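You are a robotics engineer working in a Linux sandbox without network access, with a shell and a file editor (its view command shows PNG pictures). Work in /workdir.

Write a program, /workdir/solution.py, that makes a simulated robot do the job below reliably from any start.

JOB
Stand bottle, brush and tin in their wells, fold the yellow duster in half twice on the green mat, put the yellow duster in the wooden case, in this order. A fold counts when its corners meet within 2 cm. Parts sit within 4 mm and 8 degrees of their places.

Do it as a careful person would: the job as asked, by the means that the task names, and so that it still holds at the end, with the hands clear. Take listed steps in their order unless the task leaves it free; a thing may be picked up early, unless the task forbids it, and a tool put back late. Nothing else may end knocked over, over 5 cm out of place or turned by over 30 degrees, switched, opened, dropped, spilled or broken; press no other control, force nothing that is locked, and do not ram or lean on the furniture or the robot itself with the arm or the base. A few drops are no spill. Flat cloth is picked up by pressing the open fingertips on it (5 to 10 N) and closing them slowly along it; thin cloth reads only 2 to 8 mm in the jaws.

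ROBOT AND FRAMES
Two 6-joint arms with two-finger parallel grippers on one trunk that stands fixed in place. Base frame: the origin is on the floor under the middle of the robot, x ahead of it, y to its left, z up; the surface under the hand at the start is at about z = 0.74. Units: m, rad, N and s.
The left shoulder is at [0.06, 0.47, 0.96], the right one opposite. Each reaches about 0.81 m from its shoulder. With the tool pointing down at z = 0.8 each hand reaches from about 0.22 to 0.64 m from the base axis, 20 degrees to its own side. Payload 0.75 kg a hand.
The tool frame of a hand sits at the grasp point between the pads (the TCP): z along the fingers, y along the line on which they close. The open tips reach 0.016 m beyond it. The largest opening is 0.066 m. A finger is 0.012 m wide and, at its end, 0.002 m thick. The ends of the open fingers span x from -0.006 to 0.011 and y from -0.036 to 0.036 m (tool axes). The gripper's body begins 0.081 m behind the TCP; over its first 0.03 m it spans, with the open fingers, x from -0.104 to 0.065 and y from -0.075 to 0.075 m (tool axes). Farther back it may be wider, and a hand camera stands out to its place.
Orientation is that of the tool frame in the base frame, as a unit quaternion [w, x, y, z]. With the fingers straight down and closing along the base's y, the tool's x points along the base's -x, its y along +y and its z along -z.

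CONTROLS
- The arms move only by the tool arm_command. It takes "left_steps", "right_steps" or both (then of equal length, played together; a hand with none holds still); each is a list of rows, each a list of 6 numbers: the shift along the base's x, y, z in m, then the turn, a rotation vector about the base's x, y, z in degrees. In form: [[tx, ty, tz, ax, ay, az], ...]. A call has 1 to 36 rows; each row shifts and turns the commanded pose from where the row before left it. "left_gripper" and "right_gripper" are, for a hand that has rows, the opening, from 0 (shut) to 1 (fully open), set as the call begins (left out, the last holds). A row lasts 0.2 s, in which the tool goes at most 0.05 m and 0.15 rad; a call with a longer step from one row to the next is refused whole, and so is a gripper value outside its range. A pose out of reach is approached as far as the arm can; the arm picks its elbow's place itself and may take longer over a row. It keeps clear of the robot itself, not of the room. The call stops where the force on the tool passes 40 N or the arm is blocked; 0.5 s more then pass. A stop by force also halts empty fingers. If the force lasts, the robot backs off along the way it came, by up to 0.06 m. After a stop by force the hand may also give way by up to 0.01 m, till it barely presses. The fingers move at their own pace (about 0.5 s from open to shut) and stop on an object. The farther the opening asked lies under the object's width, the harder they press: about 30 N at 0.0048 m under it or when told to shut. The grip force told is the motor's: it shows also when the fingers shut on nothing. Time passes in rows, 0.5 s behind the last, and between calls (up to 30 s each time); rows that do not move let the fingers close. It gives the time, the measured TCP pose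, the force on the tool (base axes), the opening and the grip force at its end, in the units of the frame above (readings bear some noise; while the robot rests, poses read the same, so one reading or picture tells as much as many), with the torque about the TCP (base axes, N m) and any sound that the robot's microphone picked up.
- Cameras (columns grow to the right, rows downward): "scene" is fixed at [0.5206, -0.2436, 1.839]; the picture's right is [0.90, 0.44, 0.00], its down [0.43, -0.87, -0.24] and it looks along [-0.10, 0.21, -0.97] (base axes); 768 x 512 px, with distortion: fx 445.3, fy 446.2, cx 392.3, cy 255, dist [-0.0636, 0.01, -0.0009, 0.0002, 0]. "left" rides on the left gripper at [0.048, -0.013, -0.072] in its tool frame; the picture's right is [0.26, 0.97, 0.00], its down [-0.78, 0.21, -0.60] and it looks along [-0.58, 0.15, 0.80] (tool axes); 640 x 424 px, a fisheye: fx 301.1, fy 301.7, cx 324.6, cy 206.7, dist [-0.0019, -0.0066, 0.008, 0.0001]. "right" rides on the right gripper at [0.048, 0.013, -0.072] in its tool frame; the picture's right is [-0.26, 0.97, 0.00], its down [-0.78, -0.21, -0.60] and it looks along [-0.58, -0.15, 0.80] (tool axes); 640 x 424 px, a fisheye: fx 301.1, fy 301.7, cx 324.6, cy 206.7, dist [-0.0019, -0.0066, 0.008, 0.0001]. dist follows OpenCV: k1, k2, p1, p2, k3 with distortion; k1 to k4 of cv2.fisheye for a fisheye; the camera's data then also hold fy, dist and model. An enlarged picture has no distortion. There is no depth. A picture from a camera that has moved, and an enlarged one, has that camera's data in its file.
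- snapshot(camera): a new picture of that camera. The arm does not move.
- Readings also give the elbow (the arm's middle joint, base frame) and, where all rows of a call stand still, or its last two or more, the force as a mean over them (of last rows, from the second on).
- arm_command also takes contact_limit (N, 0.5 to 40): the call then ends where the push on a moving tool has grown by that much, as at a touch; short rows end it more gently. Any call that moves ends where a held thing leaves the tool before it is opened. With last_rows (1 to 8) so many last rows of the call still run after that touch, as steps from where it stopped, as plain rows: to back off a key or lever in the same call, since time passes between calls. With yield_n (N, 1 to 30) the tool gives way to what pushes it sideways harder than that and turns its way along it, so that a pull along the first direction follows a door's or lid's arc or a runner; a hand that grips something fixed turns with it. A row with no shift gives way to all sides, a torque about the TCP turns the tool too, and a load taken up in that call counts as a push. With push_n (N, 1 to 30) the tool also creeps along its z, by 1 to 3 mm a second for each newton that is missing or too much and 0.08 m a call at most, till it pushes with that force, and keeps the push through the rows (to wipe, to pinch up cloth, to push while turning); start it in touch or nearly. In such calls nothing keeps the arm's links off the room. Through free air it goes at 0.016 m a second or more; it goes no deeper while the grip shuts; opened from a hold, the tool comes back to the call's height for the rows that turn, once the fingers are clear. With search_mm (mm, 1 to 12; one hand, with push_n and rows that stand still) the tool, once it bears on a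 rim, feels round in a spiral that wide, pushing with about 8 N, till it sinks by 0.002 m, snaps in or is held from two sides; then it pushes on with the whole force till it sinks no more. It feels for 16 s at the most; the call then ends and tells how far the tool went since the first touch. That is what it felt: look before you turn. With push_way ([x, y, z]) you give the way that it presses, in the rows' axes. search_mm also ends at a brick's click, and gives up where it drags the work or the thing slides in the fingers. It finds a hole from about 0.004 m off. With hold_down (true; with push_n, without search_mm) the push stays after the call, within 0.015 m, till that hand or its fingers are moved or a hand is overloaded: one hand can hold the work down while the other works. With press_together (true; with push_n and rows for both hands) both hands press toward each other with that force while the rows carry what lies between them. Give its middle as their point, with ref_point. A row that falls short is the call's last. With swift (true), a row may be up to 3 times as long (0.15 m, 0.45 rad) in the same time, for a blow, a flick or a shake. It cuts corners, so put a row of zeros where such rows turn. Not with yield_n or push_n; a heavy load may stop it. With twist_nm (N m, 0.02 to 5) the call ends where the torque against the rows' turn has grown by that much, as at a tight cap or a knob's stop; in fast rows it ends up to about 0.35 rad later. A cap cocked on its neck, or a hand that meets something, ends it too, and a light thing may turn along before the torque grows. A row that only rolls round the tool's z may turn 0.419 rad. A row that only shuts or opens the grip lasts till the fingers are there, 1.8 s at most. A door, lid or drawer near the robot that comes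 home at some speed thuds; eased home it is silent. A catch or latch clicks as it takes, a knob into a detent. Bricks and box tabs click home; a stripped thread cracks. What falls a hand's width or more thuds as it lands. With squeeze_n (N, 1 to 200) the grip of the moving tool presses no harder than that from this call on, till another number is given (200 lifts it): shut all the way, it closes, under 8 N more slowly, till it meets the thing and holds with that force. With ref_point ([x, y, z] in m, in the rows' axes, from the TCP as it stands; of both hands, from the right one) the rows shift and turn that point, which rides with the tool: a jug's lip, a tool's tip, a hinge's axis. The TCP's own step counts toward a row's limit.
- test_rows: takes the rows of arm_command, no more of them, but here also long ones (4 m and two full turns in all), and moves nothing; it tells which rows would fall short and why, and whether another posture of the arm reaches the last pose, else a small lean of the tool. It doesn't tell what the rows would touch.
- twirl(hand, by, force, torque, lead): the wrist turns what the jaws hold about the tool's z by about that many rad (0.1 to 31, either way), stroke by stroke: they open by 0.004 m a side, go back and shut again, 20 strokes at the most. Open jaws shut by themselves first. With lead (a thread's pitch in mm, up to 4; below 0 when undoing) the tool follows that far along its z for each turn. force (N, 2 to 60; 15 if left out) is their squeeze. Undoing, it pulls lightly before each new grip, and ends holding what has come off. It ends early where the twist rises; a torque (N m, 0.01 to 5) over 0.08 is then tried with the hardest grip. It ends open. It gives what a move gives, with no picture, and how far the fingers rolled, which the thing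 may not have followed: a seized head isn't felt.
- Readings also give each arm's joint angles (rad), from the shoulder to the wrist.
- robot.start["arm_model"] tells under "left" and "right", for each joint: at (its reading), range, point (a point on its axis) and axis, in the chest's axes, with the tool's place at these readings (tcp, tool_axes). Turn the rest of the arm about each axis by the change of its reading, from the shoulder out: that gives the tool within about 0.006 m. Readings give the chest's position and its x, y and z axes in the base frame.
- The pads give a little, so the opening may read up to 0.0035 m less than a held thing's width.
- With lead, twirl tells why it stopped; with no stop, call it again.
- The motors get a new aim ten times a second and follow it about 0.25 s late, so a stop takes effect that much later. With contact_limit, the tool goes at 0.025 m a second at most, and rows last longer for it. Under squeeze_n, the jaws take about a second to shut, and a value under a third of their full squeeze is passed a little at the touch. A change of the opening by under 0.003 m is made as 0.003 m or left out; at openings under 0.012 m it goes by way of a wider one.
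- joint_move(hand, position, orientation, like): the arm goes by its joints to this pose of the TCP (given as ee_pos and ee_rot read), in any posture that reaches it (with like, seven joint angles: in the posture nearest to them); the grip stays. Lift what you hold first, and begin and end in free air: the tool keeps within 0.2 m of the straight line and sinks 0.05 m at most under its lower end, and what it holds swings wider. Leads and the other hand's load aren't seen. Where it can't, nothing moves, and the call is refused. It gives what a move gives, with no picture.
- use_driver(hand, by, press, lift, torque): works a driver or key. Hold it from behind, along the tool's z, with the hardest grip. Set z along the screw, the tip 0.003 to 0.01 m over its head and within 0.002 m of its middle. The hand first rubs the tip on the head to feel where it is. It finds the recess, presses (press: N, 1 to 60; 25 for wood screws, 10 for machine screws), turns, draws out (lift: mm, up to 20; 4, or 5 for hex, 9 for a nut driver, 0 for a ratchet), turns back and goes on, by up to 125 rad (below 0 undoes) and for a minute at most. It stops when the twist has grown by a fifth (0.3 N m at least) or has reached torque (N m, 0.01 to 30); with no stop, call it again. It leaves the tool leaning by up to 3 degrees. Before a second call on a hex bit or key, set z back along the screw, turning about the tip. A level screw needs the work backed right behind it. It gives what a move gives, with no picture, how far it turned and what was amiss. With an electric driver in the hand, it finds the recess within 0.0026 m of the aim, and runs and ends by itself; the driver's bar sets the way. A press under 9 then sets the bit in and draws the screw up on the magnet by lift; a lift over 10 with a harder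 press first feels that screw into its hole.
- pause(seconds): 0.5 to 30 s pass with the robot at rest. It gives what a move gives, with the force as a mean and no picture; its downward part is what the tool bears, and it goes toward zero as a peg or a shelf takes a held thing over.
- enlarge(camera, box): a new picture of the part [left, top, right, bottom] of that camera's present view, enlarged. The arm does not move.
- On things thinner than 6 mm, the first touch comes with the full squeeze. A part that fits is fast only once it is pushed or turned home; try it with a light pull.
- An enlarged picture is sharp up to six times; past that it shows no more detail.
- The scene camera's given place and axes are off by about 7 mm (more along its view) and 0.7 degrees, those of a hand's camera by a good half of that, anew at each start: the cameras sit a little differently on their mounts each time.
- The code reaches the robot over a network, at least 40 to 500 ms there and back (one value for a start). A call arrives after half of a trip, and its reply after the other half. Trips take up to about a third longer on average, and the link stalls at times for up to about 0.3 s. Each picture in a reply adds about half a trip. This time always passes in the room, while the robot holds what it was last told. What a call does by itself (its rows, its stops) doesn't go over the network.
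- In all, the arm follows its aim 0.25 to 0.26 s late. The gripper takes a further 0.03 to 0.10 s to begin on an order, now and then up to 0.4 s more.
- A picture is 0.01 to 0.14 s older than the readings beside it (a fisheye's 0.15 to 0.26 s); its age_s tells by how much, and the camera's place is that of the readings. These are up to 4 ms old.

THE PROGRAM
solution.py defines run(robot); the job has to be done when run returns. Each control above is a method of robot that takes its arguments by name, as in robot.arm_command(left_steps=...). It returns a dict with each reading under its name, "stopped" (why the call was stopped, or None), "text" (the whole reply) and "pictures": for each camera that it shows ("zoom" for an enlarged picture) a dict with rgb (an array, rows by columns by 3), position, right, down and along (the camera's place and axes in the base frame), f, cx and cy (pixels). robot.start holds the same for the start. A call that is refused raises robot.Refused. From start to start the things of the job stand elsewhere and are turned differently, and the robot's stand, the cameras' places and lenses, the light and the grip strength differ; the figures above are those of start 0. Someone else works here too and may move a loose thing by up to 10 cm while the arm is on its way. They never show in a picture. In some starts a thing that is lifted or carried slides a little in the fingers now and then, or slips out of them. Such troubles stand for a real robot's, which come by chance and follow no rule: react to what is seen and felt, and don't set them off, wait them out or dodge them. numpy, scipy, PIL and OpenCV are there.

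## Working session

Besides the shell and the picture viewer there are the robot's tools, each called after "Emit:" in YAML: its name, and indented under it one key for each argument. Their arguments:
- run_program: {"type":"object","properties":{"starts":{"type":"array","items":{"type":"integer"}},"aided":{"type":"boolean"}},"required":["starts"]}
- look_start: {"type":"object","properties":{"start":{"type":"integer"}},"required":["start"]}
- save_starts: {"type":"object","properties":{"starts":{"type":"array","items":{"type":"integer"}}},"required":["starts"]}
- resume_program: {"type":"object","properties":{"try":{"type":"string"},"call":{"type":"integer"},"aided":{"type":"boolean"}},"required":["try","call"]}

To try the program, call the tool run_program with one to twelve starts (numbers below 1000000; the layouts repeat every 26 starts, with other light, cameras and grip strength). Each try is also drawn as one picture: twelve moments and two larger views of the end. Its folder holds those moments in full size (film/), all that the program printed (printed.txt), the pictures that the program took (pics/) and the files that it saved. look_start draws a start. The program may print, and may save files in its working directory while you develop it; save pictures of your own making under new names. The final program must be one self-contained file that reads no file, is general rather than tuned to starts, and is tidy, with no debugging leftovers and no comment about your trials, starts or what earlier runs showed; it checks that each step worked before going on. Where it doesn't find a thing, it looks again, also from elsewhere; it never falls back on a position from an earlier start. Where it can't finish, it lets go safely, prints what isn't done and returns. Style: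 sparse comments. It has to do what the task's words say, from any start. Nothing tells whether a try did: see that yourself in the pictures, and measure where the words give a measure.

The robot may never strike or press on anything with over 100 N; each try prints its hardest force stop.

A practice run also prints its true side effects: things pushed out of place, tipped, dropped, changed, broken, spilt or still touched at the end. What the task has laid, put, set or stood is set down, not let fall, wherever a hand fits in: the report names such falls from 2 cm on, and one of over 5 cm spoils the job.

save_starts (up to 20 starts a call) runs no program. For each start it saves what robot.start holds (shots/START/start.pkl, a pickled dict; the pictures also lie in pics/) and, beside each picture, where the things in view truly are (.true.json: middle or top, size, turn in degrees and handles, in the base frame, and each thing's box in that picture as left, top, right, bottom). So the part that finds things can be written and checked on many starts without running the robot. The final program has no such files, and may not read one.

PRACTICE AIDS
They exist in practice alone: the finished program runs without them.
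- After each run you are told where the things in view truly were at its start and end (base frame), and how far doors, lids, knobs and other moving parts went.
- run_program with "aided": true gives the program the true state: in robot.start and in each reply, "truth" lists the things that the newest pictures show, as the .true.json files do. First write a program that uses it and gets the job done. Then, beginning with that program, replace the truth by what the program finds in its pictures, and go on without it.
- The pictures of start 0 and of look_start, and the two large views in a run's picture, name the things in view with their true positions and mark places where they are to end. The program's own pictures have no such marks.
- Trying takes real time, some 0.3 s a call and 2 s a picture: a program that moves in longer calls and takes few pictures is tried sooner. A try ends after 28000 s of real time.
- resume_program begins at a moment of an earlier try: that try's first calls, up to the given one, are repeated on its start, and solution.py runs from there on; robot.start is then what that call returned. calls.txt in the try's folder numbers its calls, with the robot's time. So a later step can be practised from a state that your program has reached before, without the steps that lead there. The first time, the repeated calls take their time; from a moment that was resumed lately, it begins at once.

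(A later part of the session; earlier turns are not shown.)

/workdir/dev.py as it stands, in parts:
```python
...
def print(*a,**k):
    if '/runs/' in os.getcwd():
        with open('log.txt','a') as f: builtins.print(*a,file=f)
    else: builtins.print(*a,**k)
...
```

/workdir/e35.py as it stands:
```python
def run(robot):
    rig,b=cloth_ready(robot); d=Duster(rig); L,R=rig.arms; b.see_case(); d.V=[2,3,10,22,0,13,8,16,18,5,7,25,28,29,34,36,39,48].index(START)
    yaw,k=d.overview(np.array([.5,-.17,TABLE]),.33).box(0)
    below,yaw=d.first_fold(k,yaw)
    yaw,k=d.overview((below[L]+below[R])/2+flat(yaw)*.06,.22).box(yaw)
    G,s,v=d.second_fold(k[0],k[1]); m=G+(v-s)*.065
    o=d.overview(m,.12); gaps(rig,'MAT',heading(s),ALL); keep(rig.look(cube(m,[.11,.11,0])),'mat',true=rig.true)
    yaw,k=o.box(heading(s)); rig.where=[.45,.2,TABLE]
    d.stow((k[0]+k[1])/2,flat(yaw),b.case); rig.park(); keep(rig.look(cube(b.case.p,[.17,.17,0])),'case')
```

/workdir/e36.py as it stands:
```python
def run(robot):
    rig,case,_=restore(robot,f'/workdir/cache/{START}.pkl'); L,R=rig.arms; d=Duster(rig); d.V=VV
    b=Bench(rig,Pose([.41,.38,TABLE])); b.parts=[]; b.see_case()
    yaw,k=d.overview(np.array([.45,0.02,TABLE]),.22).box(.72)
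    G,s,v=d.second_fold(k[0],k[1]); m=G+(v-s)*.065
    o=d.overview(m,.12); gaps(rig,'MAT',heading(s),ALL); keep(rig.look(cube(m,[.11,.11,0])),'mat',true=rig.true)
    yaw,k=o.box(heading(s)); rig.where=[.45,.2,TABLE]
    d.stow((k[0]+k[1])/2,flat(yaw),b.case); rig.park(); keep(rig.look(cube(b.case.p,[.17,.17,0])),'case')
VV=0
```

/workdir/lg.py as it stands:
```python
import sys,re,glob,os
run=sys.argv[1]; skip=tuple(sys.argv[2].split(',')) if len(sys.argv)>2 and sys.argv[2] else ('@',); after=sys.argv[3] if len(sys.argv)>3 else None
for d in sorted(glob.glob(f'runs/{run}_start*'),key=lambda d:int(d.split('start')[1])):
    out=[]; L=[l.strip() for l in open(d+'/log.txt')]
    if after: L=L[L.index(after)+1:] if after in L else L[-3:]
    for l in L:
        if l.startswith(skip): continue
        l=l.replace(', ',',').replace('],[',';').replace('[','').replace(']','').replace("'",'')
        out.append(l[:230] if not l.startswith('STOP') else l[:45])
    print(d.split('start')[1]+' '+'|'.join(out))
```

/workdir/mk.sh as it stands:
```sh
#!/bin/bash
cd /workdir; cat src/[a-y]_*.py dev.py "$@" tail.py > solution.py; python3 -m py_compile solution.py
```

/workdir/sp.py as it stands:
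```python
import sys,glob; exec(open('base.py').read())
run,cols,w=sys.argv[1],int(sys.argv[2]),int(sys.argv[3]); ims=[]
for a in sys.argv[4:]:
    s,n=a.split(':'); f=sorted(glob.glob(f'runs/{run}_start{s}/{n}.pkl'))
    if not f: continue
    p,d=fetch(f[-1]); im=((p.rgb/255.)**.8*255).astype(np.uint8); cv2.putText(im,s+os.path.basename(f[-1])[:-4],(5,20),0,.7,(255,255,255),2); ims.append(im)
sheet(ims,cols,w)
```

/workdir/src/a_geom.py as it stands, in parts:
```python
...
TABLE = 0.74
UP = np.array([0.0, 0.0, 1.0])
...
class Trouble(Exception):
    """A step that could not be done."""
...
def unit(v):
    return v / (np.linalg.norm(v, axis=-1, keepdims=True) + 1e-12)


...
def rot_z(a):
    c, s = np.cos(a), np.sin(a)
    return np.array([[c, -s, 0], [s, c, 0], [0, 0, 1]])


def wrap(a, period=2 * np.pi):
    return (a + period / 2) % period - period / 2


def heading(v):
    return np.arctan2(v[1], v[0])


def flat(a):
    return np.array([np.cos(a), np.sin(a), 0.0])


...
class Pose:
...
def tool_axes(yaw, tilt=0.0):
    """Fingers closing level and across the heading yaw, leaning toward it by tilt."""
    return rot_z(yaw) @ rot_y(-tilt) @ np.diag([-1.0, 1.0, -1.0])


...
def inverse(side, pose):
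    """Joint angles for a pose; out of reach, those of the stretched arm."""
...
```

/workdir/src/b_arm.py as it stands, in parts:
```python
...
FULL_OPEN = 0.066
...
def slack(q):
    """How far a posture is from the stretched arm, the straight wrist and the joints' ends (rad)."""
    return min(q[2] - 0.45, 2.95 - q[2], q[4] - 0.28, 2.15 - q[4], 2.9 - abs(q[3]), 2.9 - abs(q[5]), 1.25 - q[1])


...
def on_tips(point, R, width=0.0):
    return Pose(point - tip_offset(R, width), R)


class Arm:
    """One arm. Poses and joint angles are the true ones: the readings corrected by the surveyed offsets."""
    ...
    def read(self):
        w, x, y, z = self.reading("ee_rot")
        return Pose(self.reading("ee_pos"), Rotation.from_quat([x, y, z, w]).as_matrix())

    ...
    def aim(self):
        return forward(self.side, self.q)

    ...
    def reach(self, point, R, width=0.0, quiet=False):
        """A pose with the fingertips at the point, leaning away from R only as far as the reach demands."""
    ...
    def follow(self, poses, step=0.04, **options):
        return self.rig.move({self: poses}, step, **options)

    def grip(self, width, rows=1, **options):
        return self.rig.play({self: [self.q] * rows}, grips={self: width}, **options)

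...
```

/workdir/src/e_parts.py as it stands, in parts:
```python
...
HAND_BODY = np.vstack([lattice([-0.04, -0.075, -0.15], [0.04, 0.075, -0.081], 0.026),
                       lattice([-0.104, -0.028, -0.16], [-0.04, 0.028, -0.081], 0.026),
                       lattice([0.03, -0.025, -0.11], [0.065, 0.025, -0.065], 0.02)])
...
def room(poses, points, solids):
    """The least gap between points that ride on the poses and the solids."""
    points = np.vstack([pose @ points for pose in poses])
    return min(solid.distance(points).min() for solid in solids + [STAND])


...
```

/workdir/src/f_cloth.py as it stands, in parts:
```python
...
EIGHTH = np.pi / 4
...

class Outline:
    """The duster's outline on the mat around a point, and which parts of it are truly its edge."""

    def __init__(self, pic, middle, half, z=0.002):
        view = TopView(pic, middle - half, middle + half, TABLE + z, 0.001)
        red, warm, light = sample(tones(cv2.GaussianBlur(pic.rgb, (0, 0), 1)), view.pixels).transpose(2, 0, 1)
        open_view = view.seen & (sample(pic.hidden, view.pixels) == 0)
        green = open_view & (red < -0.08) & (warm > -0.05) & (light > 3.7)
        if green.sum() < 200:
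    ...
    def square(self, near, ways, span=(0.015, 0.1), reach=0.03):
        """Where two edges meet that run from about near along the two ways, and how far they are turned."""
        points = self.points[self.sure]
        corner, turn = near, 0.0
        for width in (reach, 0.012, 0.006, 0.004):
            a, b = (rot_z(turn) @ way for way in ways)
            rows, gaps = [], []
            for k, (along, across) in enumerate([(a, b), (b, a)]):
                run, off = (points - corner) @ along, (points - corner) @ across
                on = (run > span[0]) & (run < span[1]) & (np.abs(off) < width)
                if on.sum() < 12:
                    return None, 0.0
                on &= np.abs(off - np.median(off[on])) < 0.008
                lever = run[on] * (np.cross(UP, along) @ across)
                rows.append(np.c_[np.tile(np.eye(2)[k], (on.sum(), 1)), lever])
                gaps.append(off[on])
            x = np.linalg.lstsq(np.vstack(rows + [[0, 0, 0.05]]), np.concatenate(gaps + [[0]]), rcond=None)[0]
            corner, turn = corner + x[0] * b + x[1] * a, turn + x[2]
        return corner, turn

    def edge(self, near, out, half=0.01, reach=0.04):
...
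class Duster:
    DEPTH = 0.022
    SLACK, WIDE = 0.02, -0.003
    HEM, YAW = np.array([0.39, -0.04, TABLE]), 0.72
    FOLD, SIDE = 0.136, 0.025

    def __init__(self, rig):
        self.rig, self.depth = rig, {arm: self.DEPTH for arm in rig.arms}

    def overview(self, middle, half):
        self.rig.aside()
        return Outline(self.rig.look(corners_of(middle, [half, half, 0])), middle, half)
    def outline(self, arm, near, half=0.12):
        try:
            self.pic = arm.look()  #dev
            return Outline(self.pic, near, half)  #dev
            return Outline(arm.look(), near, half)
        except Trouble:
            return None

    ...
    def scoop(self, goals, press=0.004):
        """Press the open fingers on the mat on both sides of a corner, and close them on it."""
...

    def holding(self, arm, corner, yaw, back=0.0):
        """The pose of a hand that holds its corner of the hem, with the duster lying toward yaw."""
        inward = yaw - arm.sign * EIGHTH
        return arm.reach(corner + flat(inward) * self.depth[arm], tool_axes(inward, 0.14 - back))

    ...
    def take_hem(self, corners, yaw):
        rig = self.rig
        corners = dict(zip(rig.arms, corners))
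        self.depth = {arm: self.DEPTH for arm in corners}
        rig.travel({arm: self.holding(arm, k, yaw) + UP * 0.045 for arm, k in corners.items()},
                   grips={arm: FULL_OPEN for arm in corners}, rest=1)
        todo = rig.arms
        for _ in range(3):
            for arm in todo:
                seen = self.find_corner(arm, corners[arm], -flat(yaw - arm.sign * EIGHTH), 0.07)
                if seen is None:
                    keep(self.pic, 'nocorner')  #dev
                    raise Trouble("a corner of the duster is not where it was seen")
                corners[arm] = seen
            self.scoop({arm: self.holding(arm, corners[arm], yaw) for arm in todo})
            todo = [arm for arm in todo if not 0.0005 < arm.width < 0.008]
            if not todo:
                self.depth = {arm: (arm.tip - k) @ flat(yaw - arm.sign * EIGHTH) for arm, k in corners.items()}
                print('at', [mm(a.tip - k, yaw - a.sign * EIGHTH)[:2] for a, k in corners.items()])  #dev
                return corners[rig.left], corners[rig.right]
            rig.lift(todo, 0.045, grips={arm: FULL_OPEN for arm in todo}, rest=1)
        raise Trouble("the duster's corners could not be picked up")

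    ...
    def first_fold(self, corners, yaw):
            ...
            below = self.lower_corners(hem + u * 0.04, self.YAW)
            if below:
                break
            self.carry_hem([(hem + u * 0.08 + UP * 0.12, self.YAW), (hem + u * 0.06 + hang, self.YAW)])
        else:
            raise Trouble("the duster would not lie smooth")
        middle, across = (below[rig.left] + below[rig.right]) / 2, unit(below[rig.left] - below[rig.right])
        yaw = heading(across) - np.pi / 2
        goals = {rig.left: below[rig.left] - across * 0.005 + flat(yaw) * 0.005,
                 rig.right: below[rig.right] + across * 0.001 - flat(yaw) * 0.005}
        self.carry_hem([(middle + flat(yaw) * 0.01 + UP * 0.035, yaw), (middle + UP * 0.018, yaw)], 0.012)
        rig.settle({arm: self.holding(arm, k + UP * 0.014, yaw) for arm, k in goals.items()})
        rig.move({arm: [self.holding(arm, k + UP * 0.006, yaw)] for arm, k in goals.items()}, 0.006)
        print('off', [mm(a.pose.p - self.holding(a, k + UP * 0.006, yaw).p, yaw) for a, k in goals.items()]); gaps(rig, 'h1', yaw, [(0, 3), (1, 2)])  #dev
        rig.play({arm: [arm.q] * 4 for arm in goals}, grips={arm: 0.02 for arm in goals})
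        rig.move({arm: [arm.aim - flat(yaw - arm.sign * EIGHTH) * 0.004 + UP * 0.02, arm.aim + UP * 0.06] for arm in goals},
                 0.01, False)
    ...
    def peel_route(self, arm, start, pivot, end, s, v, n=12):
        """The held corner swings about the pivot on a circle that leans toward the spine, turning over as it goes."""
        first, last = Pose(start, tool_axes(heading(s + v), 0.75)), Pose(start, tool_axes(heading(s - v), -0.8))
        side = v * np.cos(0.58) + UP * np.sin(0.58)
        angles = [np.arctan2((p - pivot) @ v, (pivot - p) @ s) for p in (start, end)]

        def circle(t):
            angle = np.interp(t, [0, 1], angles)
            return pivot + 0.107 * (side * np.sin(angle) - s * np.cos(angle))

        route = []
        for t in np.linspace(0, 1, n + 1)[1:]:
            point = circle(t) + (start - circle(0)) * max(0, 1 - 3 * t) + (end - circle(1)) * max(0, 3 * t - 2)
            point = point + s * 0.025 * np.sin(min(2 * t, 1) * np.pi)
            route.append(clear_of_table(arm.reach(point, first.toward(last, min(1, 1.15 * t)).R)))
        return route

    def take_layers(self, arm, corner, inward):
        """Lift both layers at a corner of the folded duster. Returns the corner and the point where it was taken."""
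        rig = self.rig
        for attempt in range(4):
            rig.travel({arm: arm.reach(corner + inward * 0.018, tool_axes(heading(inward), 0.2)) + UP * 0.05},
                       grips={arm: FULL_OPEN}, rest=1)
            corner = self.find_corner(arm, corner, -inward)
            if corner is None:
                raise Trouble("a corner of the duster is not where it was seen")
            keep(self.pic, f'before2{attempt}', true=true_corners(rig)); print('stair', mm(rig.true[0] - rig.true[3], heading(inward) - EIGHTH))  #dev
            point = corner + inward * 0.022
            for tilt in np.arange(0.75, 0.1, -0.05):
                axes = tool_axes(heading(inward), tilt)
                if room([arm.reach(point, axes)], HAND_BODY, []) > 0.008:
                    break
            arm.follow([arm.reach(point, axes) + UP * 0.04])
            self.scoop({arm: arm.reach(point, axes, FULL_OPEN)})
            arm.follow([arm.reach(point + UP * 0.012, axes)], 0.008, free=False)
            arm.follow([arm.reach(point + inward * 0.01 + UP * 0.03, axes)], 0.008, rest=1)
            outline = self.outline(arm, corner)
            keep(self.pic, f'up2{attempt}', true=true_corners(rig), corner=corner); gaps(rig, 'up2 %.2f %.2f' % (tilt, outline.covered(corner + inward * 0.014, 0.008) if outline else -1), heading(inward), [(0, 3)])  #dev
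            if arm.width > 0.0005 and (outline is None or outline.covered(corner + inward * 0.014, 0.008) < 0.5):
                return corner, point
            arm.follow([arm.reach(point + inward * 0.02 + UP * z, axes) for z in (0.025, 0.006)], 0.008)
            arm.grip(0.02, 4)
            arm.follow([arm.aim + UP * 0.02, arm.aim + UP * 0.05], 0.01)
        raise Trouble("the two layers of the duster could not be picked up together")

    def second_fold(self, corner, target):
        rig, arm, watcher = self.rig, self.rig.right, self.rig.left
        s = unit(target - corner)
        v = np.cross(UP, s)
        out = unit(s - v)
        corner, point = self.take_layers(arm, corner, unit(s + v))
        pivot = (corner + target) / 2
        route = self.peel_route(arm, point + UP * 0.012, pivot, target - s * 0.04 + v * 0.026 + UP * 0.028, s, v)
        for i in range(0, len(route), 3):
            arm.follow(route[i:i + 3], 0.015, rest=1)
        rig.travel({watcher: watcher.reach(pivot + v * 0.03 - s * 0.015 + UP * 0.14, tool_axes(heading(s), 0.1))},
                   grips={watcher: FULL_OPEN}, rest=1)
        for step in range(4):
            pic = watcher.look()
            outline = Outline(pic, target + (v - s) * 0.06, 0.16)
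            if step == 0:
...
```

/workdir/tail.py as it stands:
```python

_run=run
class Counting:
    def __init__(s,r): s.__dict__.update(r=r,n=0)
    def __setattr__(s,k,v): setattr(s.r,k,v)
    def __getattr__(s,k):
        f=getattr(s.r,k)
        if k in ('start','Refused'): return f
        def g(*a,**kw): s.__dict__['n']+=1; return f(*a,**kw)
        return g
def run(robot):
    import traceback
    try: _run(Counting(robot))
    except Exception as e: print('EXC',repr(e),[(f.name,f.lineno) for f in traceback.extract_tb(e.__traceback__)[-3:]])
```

Emit:
resume_program:
  try: "070_start10"
  call: 44
  aided: true

```text
start 10: the program ran to its end; ended at 172 s after 75 calls; force stops 0; side effects: none; picture: runs/072_start10/film.png
truly, at the start (base frame, m): fluid bottle middle [0.644, 0.43, 0.782], turned 54.0 degrees; record brush middle [0.479, 0.422, 0.759], turned 15.0 degrees; putty tin middle [0.575, 0.385, 0.757], turned -39.0 degrees; yellow duster middle [0.55, -0.104, 0.74], its own corners [[0.44, 0.063, 0.741], [0.401, -0.224, 0.741], [0.651, -0.264, 0.741], [0.691, 0.022, 0.743]], 100% lying open; green mat top [0.435, 0.07, 0.74], turned 90.0 degrees; wooden case top [0.496, 0.21, 0.745], turned -90.0 degrees; wooden case middle [0.525, 0.21, 0.755], turned -90.0 degrees
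truly, at the end (base frame, m): fluid bottle middle [0.644, 0.43, 0.782], turned 54.0 degrees; record brush middle [0.445, 0.492, 0.759], turned -2.0 degrees; putty tin middle [0.549, 0.492, 0.757], turned -151.0 degrees; yellow duster middle [0.455, 0.015, 0.743], its own corners [[0.336, 0.095, 0.754], [0.48, -0.13, 0.742], [0.479, -0.137, 0.741], [0.327, 0.103, 0.741]], 53% lying open; green mat top [0.435, 0.07, 0.74], turned 90.0 degrees; wooden case top [0.378, 0.374, 0.745], turned -92.0 degrees; wooden case middle [0.407, 0.373, 0.755], turned -92.0 degrees
```

```bash
cd /workdir; python3 lg.py 072 wall,case; python3 sp.py 072 4 400 10:{before20,before21,up21,w0,mat,shut3,in,case}
```

```text
10 stair 5,-2,10|land 1.4>0.6 F5|scoop 2:1.9|up2 0.70 0.75 10,-9,34|stair 5,3,11|land 0.5>0.7 F8|scoop 4:1.9|up2 0.70 1.00 13,-3,37|stair 13,2,6|land 1.8>0.7 F7|land 0.7>0.7 F11|scoop 1:1.6|up2 0.70 0.64 19,-12,36|stair 21,0,12|land 2.9>0.9 F6|land 0.9>0.9 F12|scoop 3:1.3|up2 0.75 1.00 22,-10,40|EXC Trouble(the two layers of the duster could not be picked up together) (run,1751),(second_fold,1277),(take_layers,1270)
```

View /workdir/v/a.png

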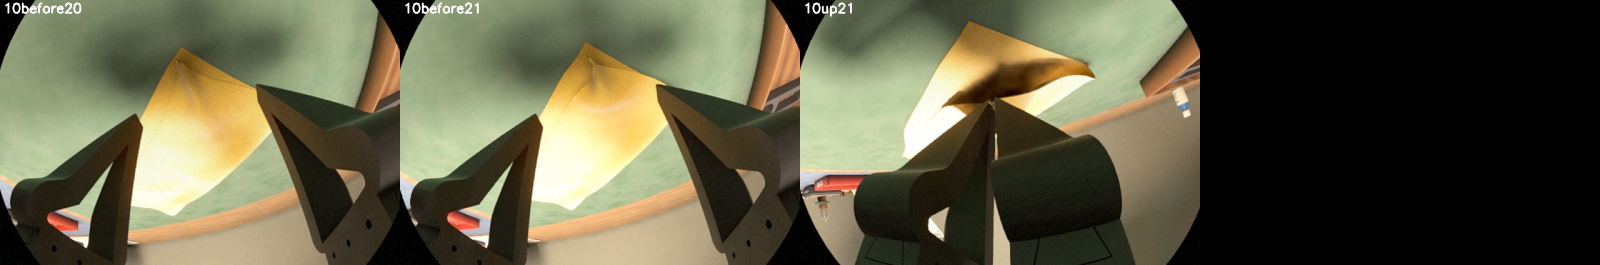

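```bash
cd /workdir; python3 - <<'EOF'
s=open('src/f_cloth.py').read()
s=s.replace('''            arm.follow([arm.reach(point + inward * 0.02 + UP * z, axes) for z in (0.025, 0.006)], 0.008)
''','''            route = [(0.02, 0.05, 0.07), (0.03, 0.12, 0.1), (0.02, 0.06, 0.06), (0.008, 0.022, 0.025), (0.005, 0.014, 0.006)]
            arm.follow([arm.reach(point + rot_z(heading(inward) - EIGHTH) @ step, axes) for step in route], 0.015)
''')
open('src/f_cloth.py','w').write(s)
EOF
./mk.sh e36.py
```

```text
(no output)
```

Emit:
resume_program:
  try: "070_start10"
  call: 44
  aided: true

```text
start 10: the program ran to its end; ended at 185 s after 74 calls; force stops 0; side effects: none; picture: runs/073_start10/film.png
truly, at the start (base frame, m): fluid bottle middle [0.644, 0.43, 0.782], turned 54.0 degrees; record brush middle [0.479, 0.422, 0.759], turned 15.0 degrees; putty tin middle [0.575, 0.385, 0.757], turned -39.0 degrees; yellow duster middle [0.55, -0.104, 0.74], its own corners [[0.44, 0.063, 0.741], [0.401, -0.224, 0.741], [0.651, -0.264, 0.741], [0.691, 0.022, 0.743]], 100% lying open; green mat top [0.435, 0.07, 0.74], turned 90.0 degrees; wooden case top [0.496, 0.21, 0.745], turned -90.0 degrees; wooden case middle [0.525, 0.21, 0.755], turned -90.0 degrees
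truly, at the end (base frame, m): fluid bottle middle [0.644, 0.43, 0.782], turned 54.0 degrees; record brush middle [0.445, 0.492, 0.759], turned -2.0 degrees; putty tin middle [0.549, 0.492, 0.757], turned -151.0 degrees; yellow duster middle [0.459, 0.021, 0.743], its own corners [[0.342, 0.085, 0.742], [0.453, -0.094, 0.742], [0.489, -0.141, 0.741], [0.325, 0.095, 0.741]], 55% lying open; green mat top [0.435, 0.07, 0.74], turned 90.0 degrees; wooden case top [0.378, 0.374, 0.745], turned -92.0 degrees; wooden case middle [0.407, 0.373, 0.755], turned -92.0 degrees
```

```bash
cd /workdir; python3 lg.py 073 wall,case,land; python3 sp.py 073 4 400 10:{before21,up21,w0,w5,mat,shut3,in,case}
```

```text
10 stair 5,-2,10|scoop 2:1.9|up2 0.70 1.00 13,-4,37|out of reach right 0.45  0.139 0.84  0.11577274307263519|stair 19,9,1|scoop 2:0.0|up2 0.70 1.00 19,-7,1|out of reach right 0.451 0.14  0.84  0.10851325985644666|stair 18,8,1|scoop 2:0.0|up2 0.70 0.81 17,-8,1|out of reach right 0.453 0.143 0.84  0.08967633929384733|stair 18,6,1|scoop 4:0.0|up2 0.70 1.00 17,-9,1|out of reach right 0.458 0.15  0.84  0.039892365140523856|EXC Trouble(the two layers of the duster could not be picked up together) (run,1752),(second_fold,1278),(take_layers,1271)
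```

View /workdir/v/a.png

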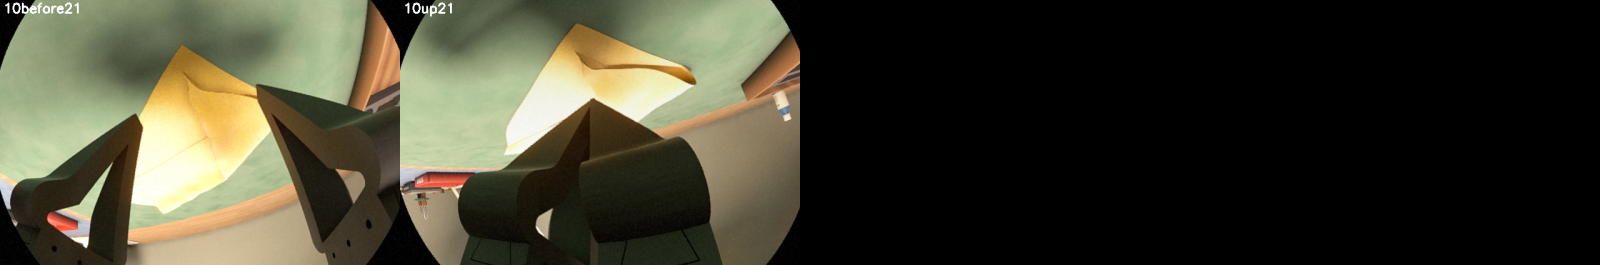

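```bash
cd /workdir; python3 - <<'EOF'
exec(open('/workdir/base.py').read())
a=Arm.__new__(Arm); a.side='right'
for y in (.11,.08,.06,.04):
  for x in (.32,.35):
    o=[]
    for tilt in (.75,.6,.45,.3):
      P=a.reach(np.array([x,y,TABLE]),tool_axes(0,tilt),FULL_OPEN); o.append('%.1fmm/%.2f/%d'%(P.R[2,1]*66,slack(inverse('right',on_tips(np.array([x,y,TABLE]),tool_axes(0,tilt)))),room([P],HAND_BODY,[])*1e3))
    print(x,y,o)
EOF
```

```text
0.32 0.11 ['12.0mm/-0.02/-6', '9.0mm/-0.03/13', '7.5mm/-0.12/25', '9.0mm/-0.25/38']
0.35 0.11 ['16.0mm/-0.09/19', '11.7mm/-0.22/37', '11.7mm/-0.25/52', '11.7mm/-0.25/65']
0.32 0.08 ['0.0mm/0.14/9', '0.0mm/0.16/18', '0.0mm/0.15/29', '1.5mm/0.12/44']
0.35 0.08 ['1.5mm/0.11/29', '1.5mm/0.12/47', '1.5mm/0.10/58', '4.4mm/0.04/71']
0.32 0.06 ['0.0mm/0.22/9', '0.0mm/0.24/18', '0.0mm/0.24/29', '0.0mm/0.22/46']
0.35 0.06 ['0.0mm/0.19/31', '0.0mm/0.21/48', '0.0mm/0.20/59', '0.0mm/0.16/75']
0.32 0.04 ['0.0mm/0.28/9', '0.0mm/0.31/18', '0.0mm/0.31/29', '0.0mm/0.29/46']
0.35 0.04 ['0.0mm/0.26/31', '0.0mm/0.28/48', '0.0mm/0.27/59', '0.0mm/0.25/75']
```

```bash
cd /workdir; cat old/cm.py | grep -A22 'def press_drag'; python3 - <<'EOF'
s=open('src/f_cloth.py').read()
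s=s.replace("np.array([0.39, -0.04, TABLE]), 0.72","np.array([0.39, -0.065, TABLE]), 0.77")
s=s.replace('''class Outline:''','''def astride(arm, point, yaw, tilt):
    """The pose nearest to that heading and tilt with both open fingertips on the mat around the point, or None."""
    options = [(abs(more) + 4 * abs(turn), turn, tilt + more) for turn in np.linspace(-0.3, 0.3, 7)
               for more in np.arange(-0.6, 0.8, 0.04) if tilt + more < 0.8]
    for _, turn, tilt in sorted(options):
        pose = on_tips(point, tool_axes(yaw + turn, tilt), FULL_OPEN)
        if slack(inverse(arm.side, pose)) > 0.09 and room([pose], HAND_BODY, []) > 0.008:
            return pose
    return None


class Outline:''')
s=s.replace('''            self.scoop({arm: self.holding(arm, corners[arm], yaw) for arm in todo})
''','''            self.scoop({arm: self.around(arm, corners[arm], yaw - arm.sign * EIGHTH, 0.14) for arm in todo})
''')
s=s.replace('''    def holding(self, arm''','''    def around(self, arm, corner, inward, tilt):
        pose = astride(arm, corner + flat(inward) * self.DEPTH, inward, tilt)
        if pose is None:
            raise Trouble("a corner of the duster is out of reach")
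        print('astride %.2f %.2f' % (wrap(heading(-pose.R[:, 0]) - inward), np.arcsin(-pose.R[2, 0])))  #dev
        return pose

    def holding(self, arm''')
old=s[s.index("            point = corner + inward * 0.022"):s.index("            outline = self.outline(arm, corner)")]
s=s.replace(old,'''            pose = self.around(arm, corner, heading(inward), 0.75 - 0.15 * attempt)
            arm.follow([pose + UP * 0.04])
            self.scoop({arm: pose})
            arm.follow([pose + UP * 0.012], 0.008, free=False)
            arm.follow([pose + inward * 0.005 + UP * 0.03], 0.008, rest=1)
''')
s=s.replace("'up2 %.2f %.2f' % (tilt, outline","'up2 %.2f' % (outline")
s=s.replace("                return corner, point\n","                return corner\n").replace("Returns the corner and the point where it was taken.","Returns where the corner lay.")
old=s[s.index("            route = [(0.02, 0.05, 0.07)"):s.index("            arm.grip(0.02, 4)")]
s=s.replace(old,"            arm.follow([pose + inward * 0.008 + UP * 0.006], 0.008)\n")
s=s.replace("corner, point = self.take_layers(arm, corner, unit(s + v))","corner = self.take_layers(arm, corner, unit(s + v))")
s=s.replace("self.peel_route(arm, point + UP * 0.012, pivot","self.peel_route(arm, corner + unit(s + v) * 0.02 + UP * 0.012, pivot")
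s=s.replace("first, last = Pose(start, tool_axes(heading(s + v), 0.75))","first, last = Pose(start, arm.aim.R)")
s=s.replace("below[rig.left] - across * 0.005 + flat(yaw) * 0.005","below[rig.left] - across * 0.003 + flat(yaw) * 0.003")
open('src/f_cloth.py','w').write(s)
EOF
./mk.sh e35.py
```

```text
def press_drag(rig,goals,moves,depth):
    F=land(rig,goals,depth,{a:0 for a in goals}); end={a:a.pose.p+moves[a] for a in goals}; z=[round((touch_point(a)[2]-TABLE)*1e3,1) for a in goals]; n=0
    for n in range(5):
        left={a:(end[a]-a.pose.p)*[1,1,0] for a in goals}
        if max(map(norm,left.values()))<.0015: break
        nudge(rig,left,3,1)
    print('pd F',F,'z',z,n,[round(norm((end[a]-a.pose.p)[:2])*1e3) for a in goals])
def gaps(rig,tag,s,pairs):
    truth(rig,rig.left,''); errs(rig,tag,heading(s),pairs)
def aside(rig,*arms):
    for _ in range(3):
        if not rig.travel({a:Pose([.3,a.sign*.5,.98],tool_axes(-a.sign*.3)) for a in arms or rig.arms}): break
        print('STOP aside',rig.state['stopped'][30:70])
def reachable(arm,p,R):
    out=np.cross(UP,flat(heading(SHOULDER[arm.side]-p))); best=None
    for t in sorted(np.arange(-.4,.85,.025),key=abs):
        P=on_tips(p,rot(out*t)@R); s=slack(inverse(arm.side,P))
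        if s>.12: return P
        if best is None or s>best[0]: best=s,P
    print('out of reach',arm.side,p,round(best[0],2)); return best[1]
def take_corner(rig,a,p,R,op,depth=.003):
    P=on_tips(p,R,op); F=land(rig,{a:P},depth,{a:op})
    for _ in range(3):
```

Emit:
run_program:
  starts: [0,3,10,13,22,28]
  aided: true

```text
start 0: the program ran to its end; ended at 230 s after 133 calls; force stops 1, the hardest at 40 N; side effects: none; picture: runs/074_start0/film.png
truly, at the start (base frame, m): fluid bottle middle [0.514, 0.292, 0.782], turned -84.0 degrees; record brush middle [0.303, 0.301, 0.759], turned 68.0 degrees; putty tin middle [0.591, 0.306, 0.757], turned -131.0 degrees; yellow duster middle [0.525, -0.204, 0.74], its own corners [[0.407, -0.043, 0.741], [0.382, -0.331, 0.741], [0.634, -0.359, 0.741], [0.659, -0.071, 0.743]], 100% lying open; green mat top [0.435, -0.03, 0.74], turned 90.0 degrees; wooden case top [0.496, 0.11, 0.745], turned -90.0 degrees; wooden case middle [0.525, 0.11, 0.755], turned -90.0 degrees
truly, at the end (base frame, m): fluid bottle middle [0.474, 0.509, 0.782], turned 78.0 degrees; record brush middle [0.249, 0.338, 0.759], turned 89.0 degrees; putty tin middle [0.57, 0.443, 0.757], turned 114.0 degrees; yellow duster middle [0.363, 0.385, 0.749], its own corners [[0.302, 0.302, 0.746], [0.311, 0.33, 0.747], [0.307, 0.322, 0.746], [0.297, 0.316, 0.757]], 29% lying open; green mat top [0.435, -0.03, 0.74], turned 90.0 degrees; wooden case top [0.366, 0.389, 0.745], turned -91.0 degrees; selector base middle [0.475, -0.7, 0.8], turned -90.0 degrees; scrap tray middle [0.49, -0.5, 0.752], turned -90.0 degrees; wooden case middle [0.395, 0.389, 0.755], turned -91.0 degrees

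start 3: the program ran to its end; ended at 200 s after 115 calls; force stops 0; side effects: none; picture: runs/074_start3/film.png
truly, at the start (base frame, m): fluid bottle middle [0.598, 0.371, 0.782], turned 158.0 degrees; record brush middle [0.685, 0.352, 0.759], turned 141.0 degrees; putty tin middle [0.308, 0.308, 0.757], turned 151.0 degrees; yellow duster middle [0.498, -0.175, 0.74], its own corners [[0.372, -0.02, 0.741], [0.362, -0.309, 0.741], [0.615, -0.323, 0.741], [0.625, -0.035, 0.743]], 100% lying open; green mat top [0.435, 0.02, 0.74], turned 90.0 degrees; wooden case top [0.496, 0.16, 0.745], turned -90.0 degrees
truly, at the end (base frame, m): fluid bottle middle [0.594, 0.405, 0.782], turned 116.0 degrees; record brush middle [0.685, 0.352, 0.759], turned 141.0 degrees; putty tin middle [0.253, 0.334, 0.757], turned -136.0 degrees; yellow duster middle [0.377, 0.383, 0.749], its own corners [[0.304, 0.318, 0.746], [0.325, 0.314, 0.747], [0.323, 0.31, 0.746], [0.312, 0.326, 0.748]], 28% lying open; green mat top [0.435, 0.02, 0.74], turned 90.0 degrees; wooden case top [0.375, 0.379, 0.745], turned -92.0 degrees; switch spacer middle [0.475, -0.682, 0.807], turned -90.0 degrees; switch spacer middle [0.475, -0.618, 0.807], turned -90.0 degrees; green wafer middle [0.475, -0.65, 0.795], turned -90.0 degrees; switch spacer middle [0.475, -0.618, 0.783], turned -90.0 degrees; selector base middle [0.475, -0.65, 0.8], turned -90.0 degrees; new wafer middle [0.45, -0.845, 0.765], turned -90.0 degrees; scrap tray middle [0.49, -0.45, 0.752], turned -90.0 degrees; wooden case middle [0.404, 0.379, 0.755], turned -92.0 degrees; parking board middle [0.55, -0.845, 0.751], turned -90.0 degrees

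start 10: the program ran to its end; ended at 188 s after 114 calls; force stops 1, the hardest at 40 N; side effects: none; picture: runs/074_start10/film.png
truly, at the start (base frame, m): fluid bottle middle [0.644, 0.43, 0.782], turned 54.0 degrees; record brush middle [0.479, 0.422, 0.759], turned 15.0 degrees; putty tin middle [0.575, 0.385, 0.757], turned -39.0 degrees; yellow duster middle [0.55, -0.104, 0.74], its own corners [[0.44, 0.063, 0.741], [0.401, -0.224, 0.741], [0.651, -0.264, 0.741], [0.691, 0.022, 0.743]], 100% lying open; green mat top [0.435, 0.07, 0.74], turned 90.0 degrees; wooden case top [0.496, 0.21, 0.745], turned -90.0 degrees; wooden case middle [0.525, 0.21, 0.755], turned -90.0 degrees
truly, at the end (base frame, m): fluid bottle middle [0.644, 0.43, 0.782], turned 54.0 degrees; record brush middle [0.446, 0.491, 0.759], turned -2.0 degrees; putty tin middle [0.549, 0.491, 0.757], turned -150.0 degrees; yellow duster middle [0.377, 0.378, 0.749], its own corners [[0.304, 0.311, 0.753], [0.325, 0.319, 0.747], [0.32, 0.313, 0.746], [0.306, 0.329, 0.763]], 30% lying open; green mat top [0.435, 0.07, 0.74], turned 90.0 degrees; wooden case top [0.379, 0.373, 0.745], turned -92.0 degrees; switch spacer middle [0.475, -0.632, 0.807], turned -90.0 degrees; green wafer middle [0.475, -0.6, 0.795], turned -90.0 degrees; switch spacer middle [0.475, -0.568, 0.807], turned -90.0 degrees; switch spacer middle [0.475, -0.568, 0.783], turned -90.0 degrees; new wafer middle [0.45, -0.795, 0.765], turned -90.0 degrees; selector base middle [0.475, -0.6, 0.8], turned -90.0 degrees; wooden case middle [0.408, 0.372, 0.755], turned -92.0 degrees; scale plate middle [0.545, -0.795, 0.764], turned -90.0 degrees; parking board middle [0.55, -0.795,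 0.751], turned -90.0 degrees

start 13: the program ran to its end; ended at 223 s after 110 calls; force stops 1, the hardest at 40 N; side effects: none; picture: runs/074_start13/film.png
truly, at the start (base frame, m): fluid bottle middle [0.661, 0.303, 0.782], turned -94.0 degrees; record brush middle [0.467, 0.367, 0.759], turned -27.0 degrees; putty tin middle [0.346, 0.286, 0.757], turned -169.0 degrees; yellow duster middle [0.499, -0.167, 0.74], its own corners [[0.367, -0.018, 0.741], [0.369, -0.307, 0.741], [0.622, -0.31, 0.741], [0.62, -0.021, 0.743]], 100% lying open; green mat top [0.435, 0.02, 0.74], turned 90.0 degrees; wooden case top [0.496, 0.16, 0.745], turned -90.0 degrees; wooden case middle [0.525, 0.16, 0.755], turned -90.0 degrees
truly, at the end (base frame, m): fluid bottle middle [0.661, 0.303, 0.782], turned -94.0 degrees; record brush middle [0.403, 0.509, 0.759], turned -18.0 degrees; putty tin middle [0.257, 0.327, 0.757], turned -46.0 degrees; yellow duster middle [0.385, 0.383, 0.75], its own corners [[0.333, 0.308, 0.751], [0.326, 0.312, 0.747], [0.32, 0.303, 0.746], [0.36, 0.327, 0.757]], 29% lying open; green mat top [0.435, 0.02, 0.74], turned 90.0 degrees; wooden case top [0.379, 0.377, 0.745], turned -91.0 degrees; switch spacer middle [0.475, -0.682, 0.807], turned -90.0 degrees; switch spacer middle [0.475, -0.618, 0.807], turned -90.0 degrees; green wafer middle [0.475, -0.65, 0.795], turned -90.0 degrees; switch spacer middle [0.475, -0.618, 0.783], turned -90.0 degrees; selector base middle [0.475, -0.65, 0.8], turned -90.0 degrees; new wafer middle [0.45, -0.845, 0.765], turned -90.0 degrees; scrap tray middle [0.49, -0.45, 0.752], turned -90.0 degrees; wooden case middle [0.408, 0.377, 0.755], turned -91.0 degrees;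 scale plate middle [0.545, -0.845, 0.764], turned -90.0 degrees; parking board middle [0.55, -0.845, 0.751], turned -90.0 degrees

start 22: the program ran to its end; ended at 182 s after 116 calls; force stops 0; side effects: none; picture: runs/074_start22/film.png
truly, at the start (base frame, m): fluid bottle middle [0.701, 0.239, 0.782], turned -169.0 degrees; record brush middle [0.372, 0.361, 0.759], turned 133.0 degrees; putty tin middle [0.455, 0.34, 0.757], turned 44.0 degrees; yellow duster middle [0.549, -0.145, 0.74], its own corners [[0.435, 0.018, 0.741], [0.403, -0.27, 0.741], [0.655, -0.303, 0.741], [0.686, -0.015, 0.743]], 100% lying open; green mat top [0.435, 0.02, 0.74], turned 90.0 degrees; wooden case top [0.496, 0.16, 0.745], turned -90.0 degrees; wooden case middle [0.525, 0.16, 0.755], turned -90.0 degrees
truly, at the end (base frame, m): fluid bottle middle [0.701, 0.239, 0.782], turned -169.0 degrees; record brush middle [0.315, 0.528, 0.759], turned 104.0 degrees; putty tin middle [0.415, 0.503, 0.757], turned -57.0 degrees; yellow duster middle [0.388, 0.38, 0.749], its own corners [[0.327, 0.293, 0.75], [0.331, 0.324, 0.747], [0.331, 0.319, 0.746], [0.328, 0.313, 0.76]], 28% lying open; green mat top [0.435, 0.02, 0.74], turned 90.0 degrees; wooden case top [0.385, 0.379, 0.745], turned -91.0 degrees; selector base middle [0.475, -0.65, 0.8], turned -90.0 degrees; scrap tray middle [0.49, -0.45, 0.752], turned -90.0 degrees; wooden case middle [0.414, 0.378, 0.755], turned -91.0 degrees; scale plate middle [0.545, -0.845, 0.764], turned -90.0 degrees; parking board middle [0.55, -0.845, 0.751], turned -90.0 degrees

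start 28: the program ran to its end; ended at 171 s after 114 calls; force stops 1, the hardest at 40 N; side effects: none; picture: runs/074_start28/film.png
truly, at the start (base frame, m): fluid bottle middle [0.62, 0.411, 0.782], turned -1.0 degrees; record brush middle [0.516, 0.405, 0.759], turned -2.0 degrees; putty tin middle [0.314, 0.382, 0.757], turned -145.0 degrees; yellow duster middle [0.555, -0.097, 0.74], its own corners [[0.384, 0.004, 0.741], [0.474, -0.27, 0.741], [0.717, -0.196, 0.741], [0.627, 0.078, 0.743]], 100% lying open; green mat top [0.435, 0.07, 0.74], turned 90.0 degrees; wooden case top [0.496, 0.21, 0.745], turned -90.0 degrees; wooden case middle [0.525, 0.21, 0.755], turned -90.0 degrees
truly, at the end (base frame, m): fluid bottle middle [0.62, 0.411, 0.782], turned -1.0 degrees; record brush middle [0.457, 0.5, 0.759], turned 0.0 degrees; putty tin middle [0.255, 0.406, 0.757], turned -65.0 degrees; yellow duster middle [0.385, 0.373, 0.75], its own corners [[0.333, 0.282, 0.751], [0.327, 0.308, 0.747], [0.327, 0.3, 0.746], [0.341, 0.338, 0.749]], 29% lying open; green mat top [0.435, 0.07, 0.74], turned 90.0 degrees; wooden case top [0.376, 0.38, 0.745], turned -90.0 degrees; switch spacer middle [0.475, -0.632, 0.807], turned -90.0 degrees; switch spacer middle [0.475, -0.568, 0.807], turned -90.0 degrees; green wafer middle [0.475, -0.6, 0.795], turned -90.0 degrees; switch spacer middle [0.475, -0.568, 0.783], turned -90.0 degrees; selector base middle [0.475, -0.6, 0.8], turned -90.0 degrees; wooden case middle [0.405, 0.38, 0.755], turned -90.0 degrees; parking board middle [0.55, -0.795, 0.751], turned -90.0 degrees; scrap tray middle [0.49, -0.4, 0.752], turned -90.0 degrees
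```

```bash
cd /workdir; python3 lg.py 074 wall,case,at,off,h1,moved,land,astride; python3 sp.py 074 6 270 {0,3,10,13,22,28}:mat {0,3,10,13,22,28}:shut3 {0,3,10,13,22,28}:case
```

```text
0 scoop -0:1.4,-1:2.4|below?|below 50 -3 -4 -1,-12;-2,-11|e1 3,-10,11;12,6,1|stair 10,3,11|STOP row 1 (right hand): the force on the too|scoop 0:2.2|up2 0.00 0,-6,11|G True 22,-2 -3,9|servo 3 2 -22,24,27|held -3,5,1;-3,22,47;-8,37,47 max 38/60|e2 -3,5,1;24,-8,6;4,-10,23 max 30/30|MAT -4,5,1;24,-10,0;10,-15,10 max 31/31|V 1 -2|shut 2.6 1,0,3 -4,4,1;24,-7,0;9,-12,9 max 30/30|in 2.4 -8,4,1;20,-5,0;6,-10,10 max 29/29|CASE -8,4,1;20,-5,0;6,-10,11 max 29/29|-99,-57
3 scoop -1:1.7,-0:2.0|below 38 19 -2 5,1;3,0|e1 7,-3,7;0,5,1|stair 3,7,7|scoop -1:1.7|up2 0.00 3,0,7|G True 1,2 -1,2|servo 3 -1 -24,25,28|held -2,1,2;-22,22,46;-25,26,48 max 36/60|e2 -2,1,1;-5,-20,15;-6,-9,12 max 22/26|MAT -2,1,1;-5,-23,0;-5,-13,2 max 25/25|V 1 -6|shut 3.0 4,2,6 0,1,1;-2,-23,0;-6,-14,2 max 25/25|in 2.6 -4,2,1;-7,-19,0;-16,-11,2 max 21/21|CASE -4,2,1;-7,-19,0;-16,-11,2 max 21/21|-84,-72
10 STOP row 1 (right hand): the force on the too|scoop 1:1.9,0:1.9|below 47 12 -7 6,-2;15,0|e1 6,-7,2;6,4,5|stair 7,6,2|scoop 0:1.9|up2 0.00 6,-4,3|G True 4,11 -4,10|servo 2 -1 -24,23,29|held -4,8,3;-19,28,45;-16,28,51 max 34/61|e2 -4,4,1;8,0,24;-10,2,24 max 18/26|MAT -4,4,1;15,-9,11;-11,-1,18 max 26/27|V 2 -7|shut 8.3 3,-1,3 -5,4,1;13,-11,11;-10,-7,19 max 23/25|in 2.6 -6,5,1;2,-16,7;-17,-13,18 max 22/28|CASE -6,5,1;2,-16,7;-16,-14,17 max 22/27|-87,-67
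13 scoop 1:1.7,0:1.9|below 43 24 -2 4,0;7,0|e1 8,-2,5;4,8,2|stair 1,8,5|STOP row 1 (right hand): the force on the too|scoop -0:1.9|up2 0.00 2,-2,4|G True 13,4 -5,7|servo 0 None -37,37,31|held -5,7,1;-23,38,52;-21,41,53 max 46/70|e2 -6,6,2;-1,8,26;-2,33,21 max 33/39|MAT -6,5,1;0,-1,4;-1,29,11 max 30/31|V 2 0|STOP row 2 (left hand): the held thing left t|shut 3.4 1,2,11 -5,6,1;-1,4,3;-15,33,7 max 37/37|in 3.4 -9,6,1;-5,13,4;-26,40,11 max 47/48|CASE -9,6,1;-5,13,5;-25,40,11 max 47/48|-88,-80
22 scoop 2:2.1,-0:3.4|below 32 15 1 -1,5;0,3|e1 6,-2,8;-1,8,2|stair 2,6,8|scoop -1:1.9|up2 0.00 -3,-1,16|G True 10,-2 -5,2|servo 2 1 -22,25,30|held -3,1,2;-2,15,52;-11,26,45 max 28/54|e2 -4,0,1;25,-9,9;15,1,21 max 30/31|MAT -4,-1,1;25,-10,2;22,-3,13 max 31/31|V 0 4|shut 2.4 4,3,12 0,0,1;30,-6,2;18,0,13 max 30/30|in 2.2 -5,0,1;26,-4,3;6,-3,13 max 31/31|CASE -5,0,1;26,-4,4;6,-3,14 max 31/31|-79,-63
28 STOP row 1 (right hand): the force on the too|scoop 1:1.8,-2:1.6|below 42 36 -2 3,1;-3,1|e1 8,4,3;-3,11,0|stair -4,8,3|scoop 0:1.8|up2 0.00 -2,1,0|G True 3,-2 -8,-2|servo 2 1 -24,27,29|held -9,-2,1;-21,26,52;-29,32,47 max 43/64|e2 -9,-2,1;-3,8,37;-29,19,10 max 35/39|MAT -9,-2,1;13,-7,7;-25,19,3 max 46/46|V 0 -4|shut 1.8 0,1,1 -6,-1,1;16,-1,5;-28,17,3 max 47/47|in 1.8 -8,0,1;18,7,5;-38,13,3 max 56/56|CASE -8,0,1;18,6,5;-38,13,3 max 57/57|-82,-82
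```

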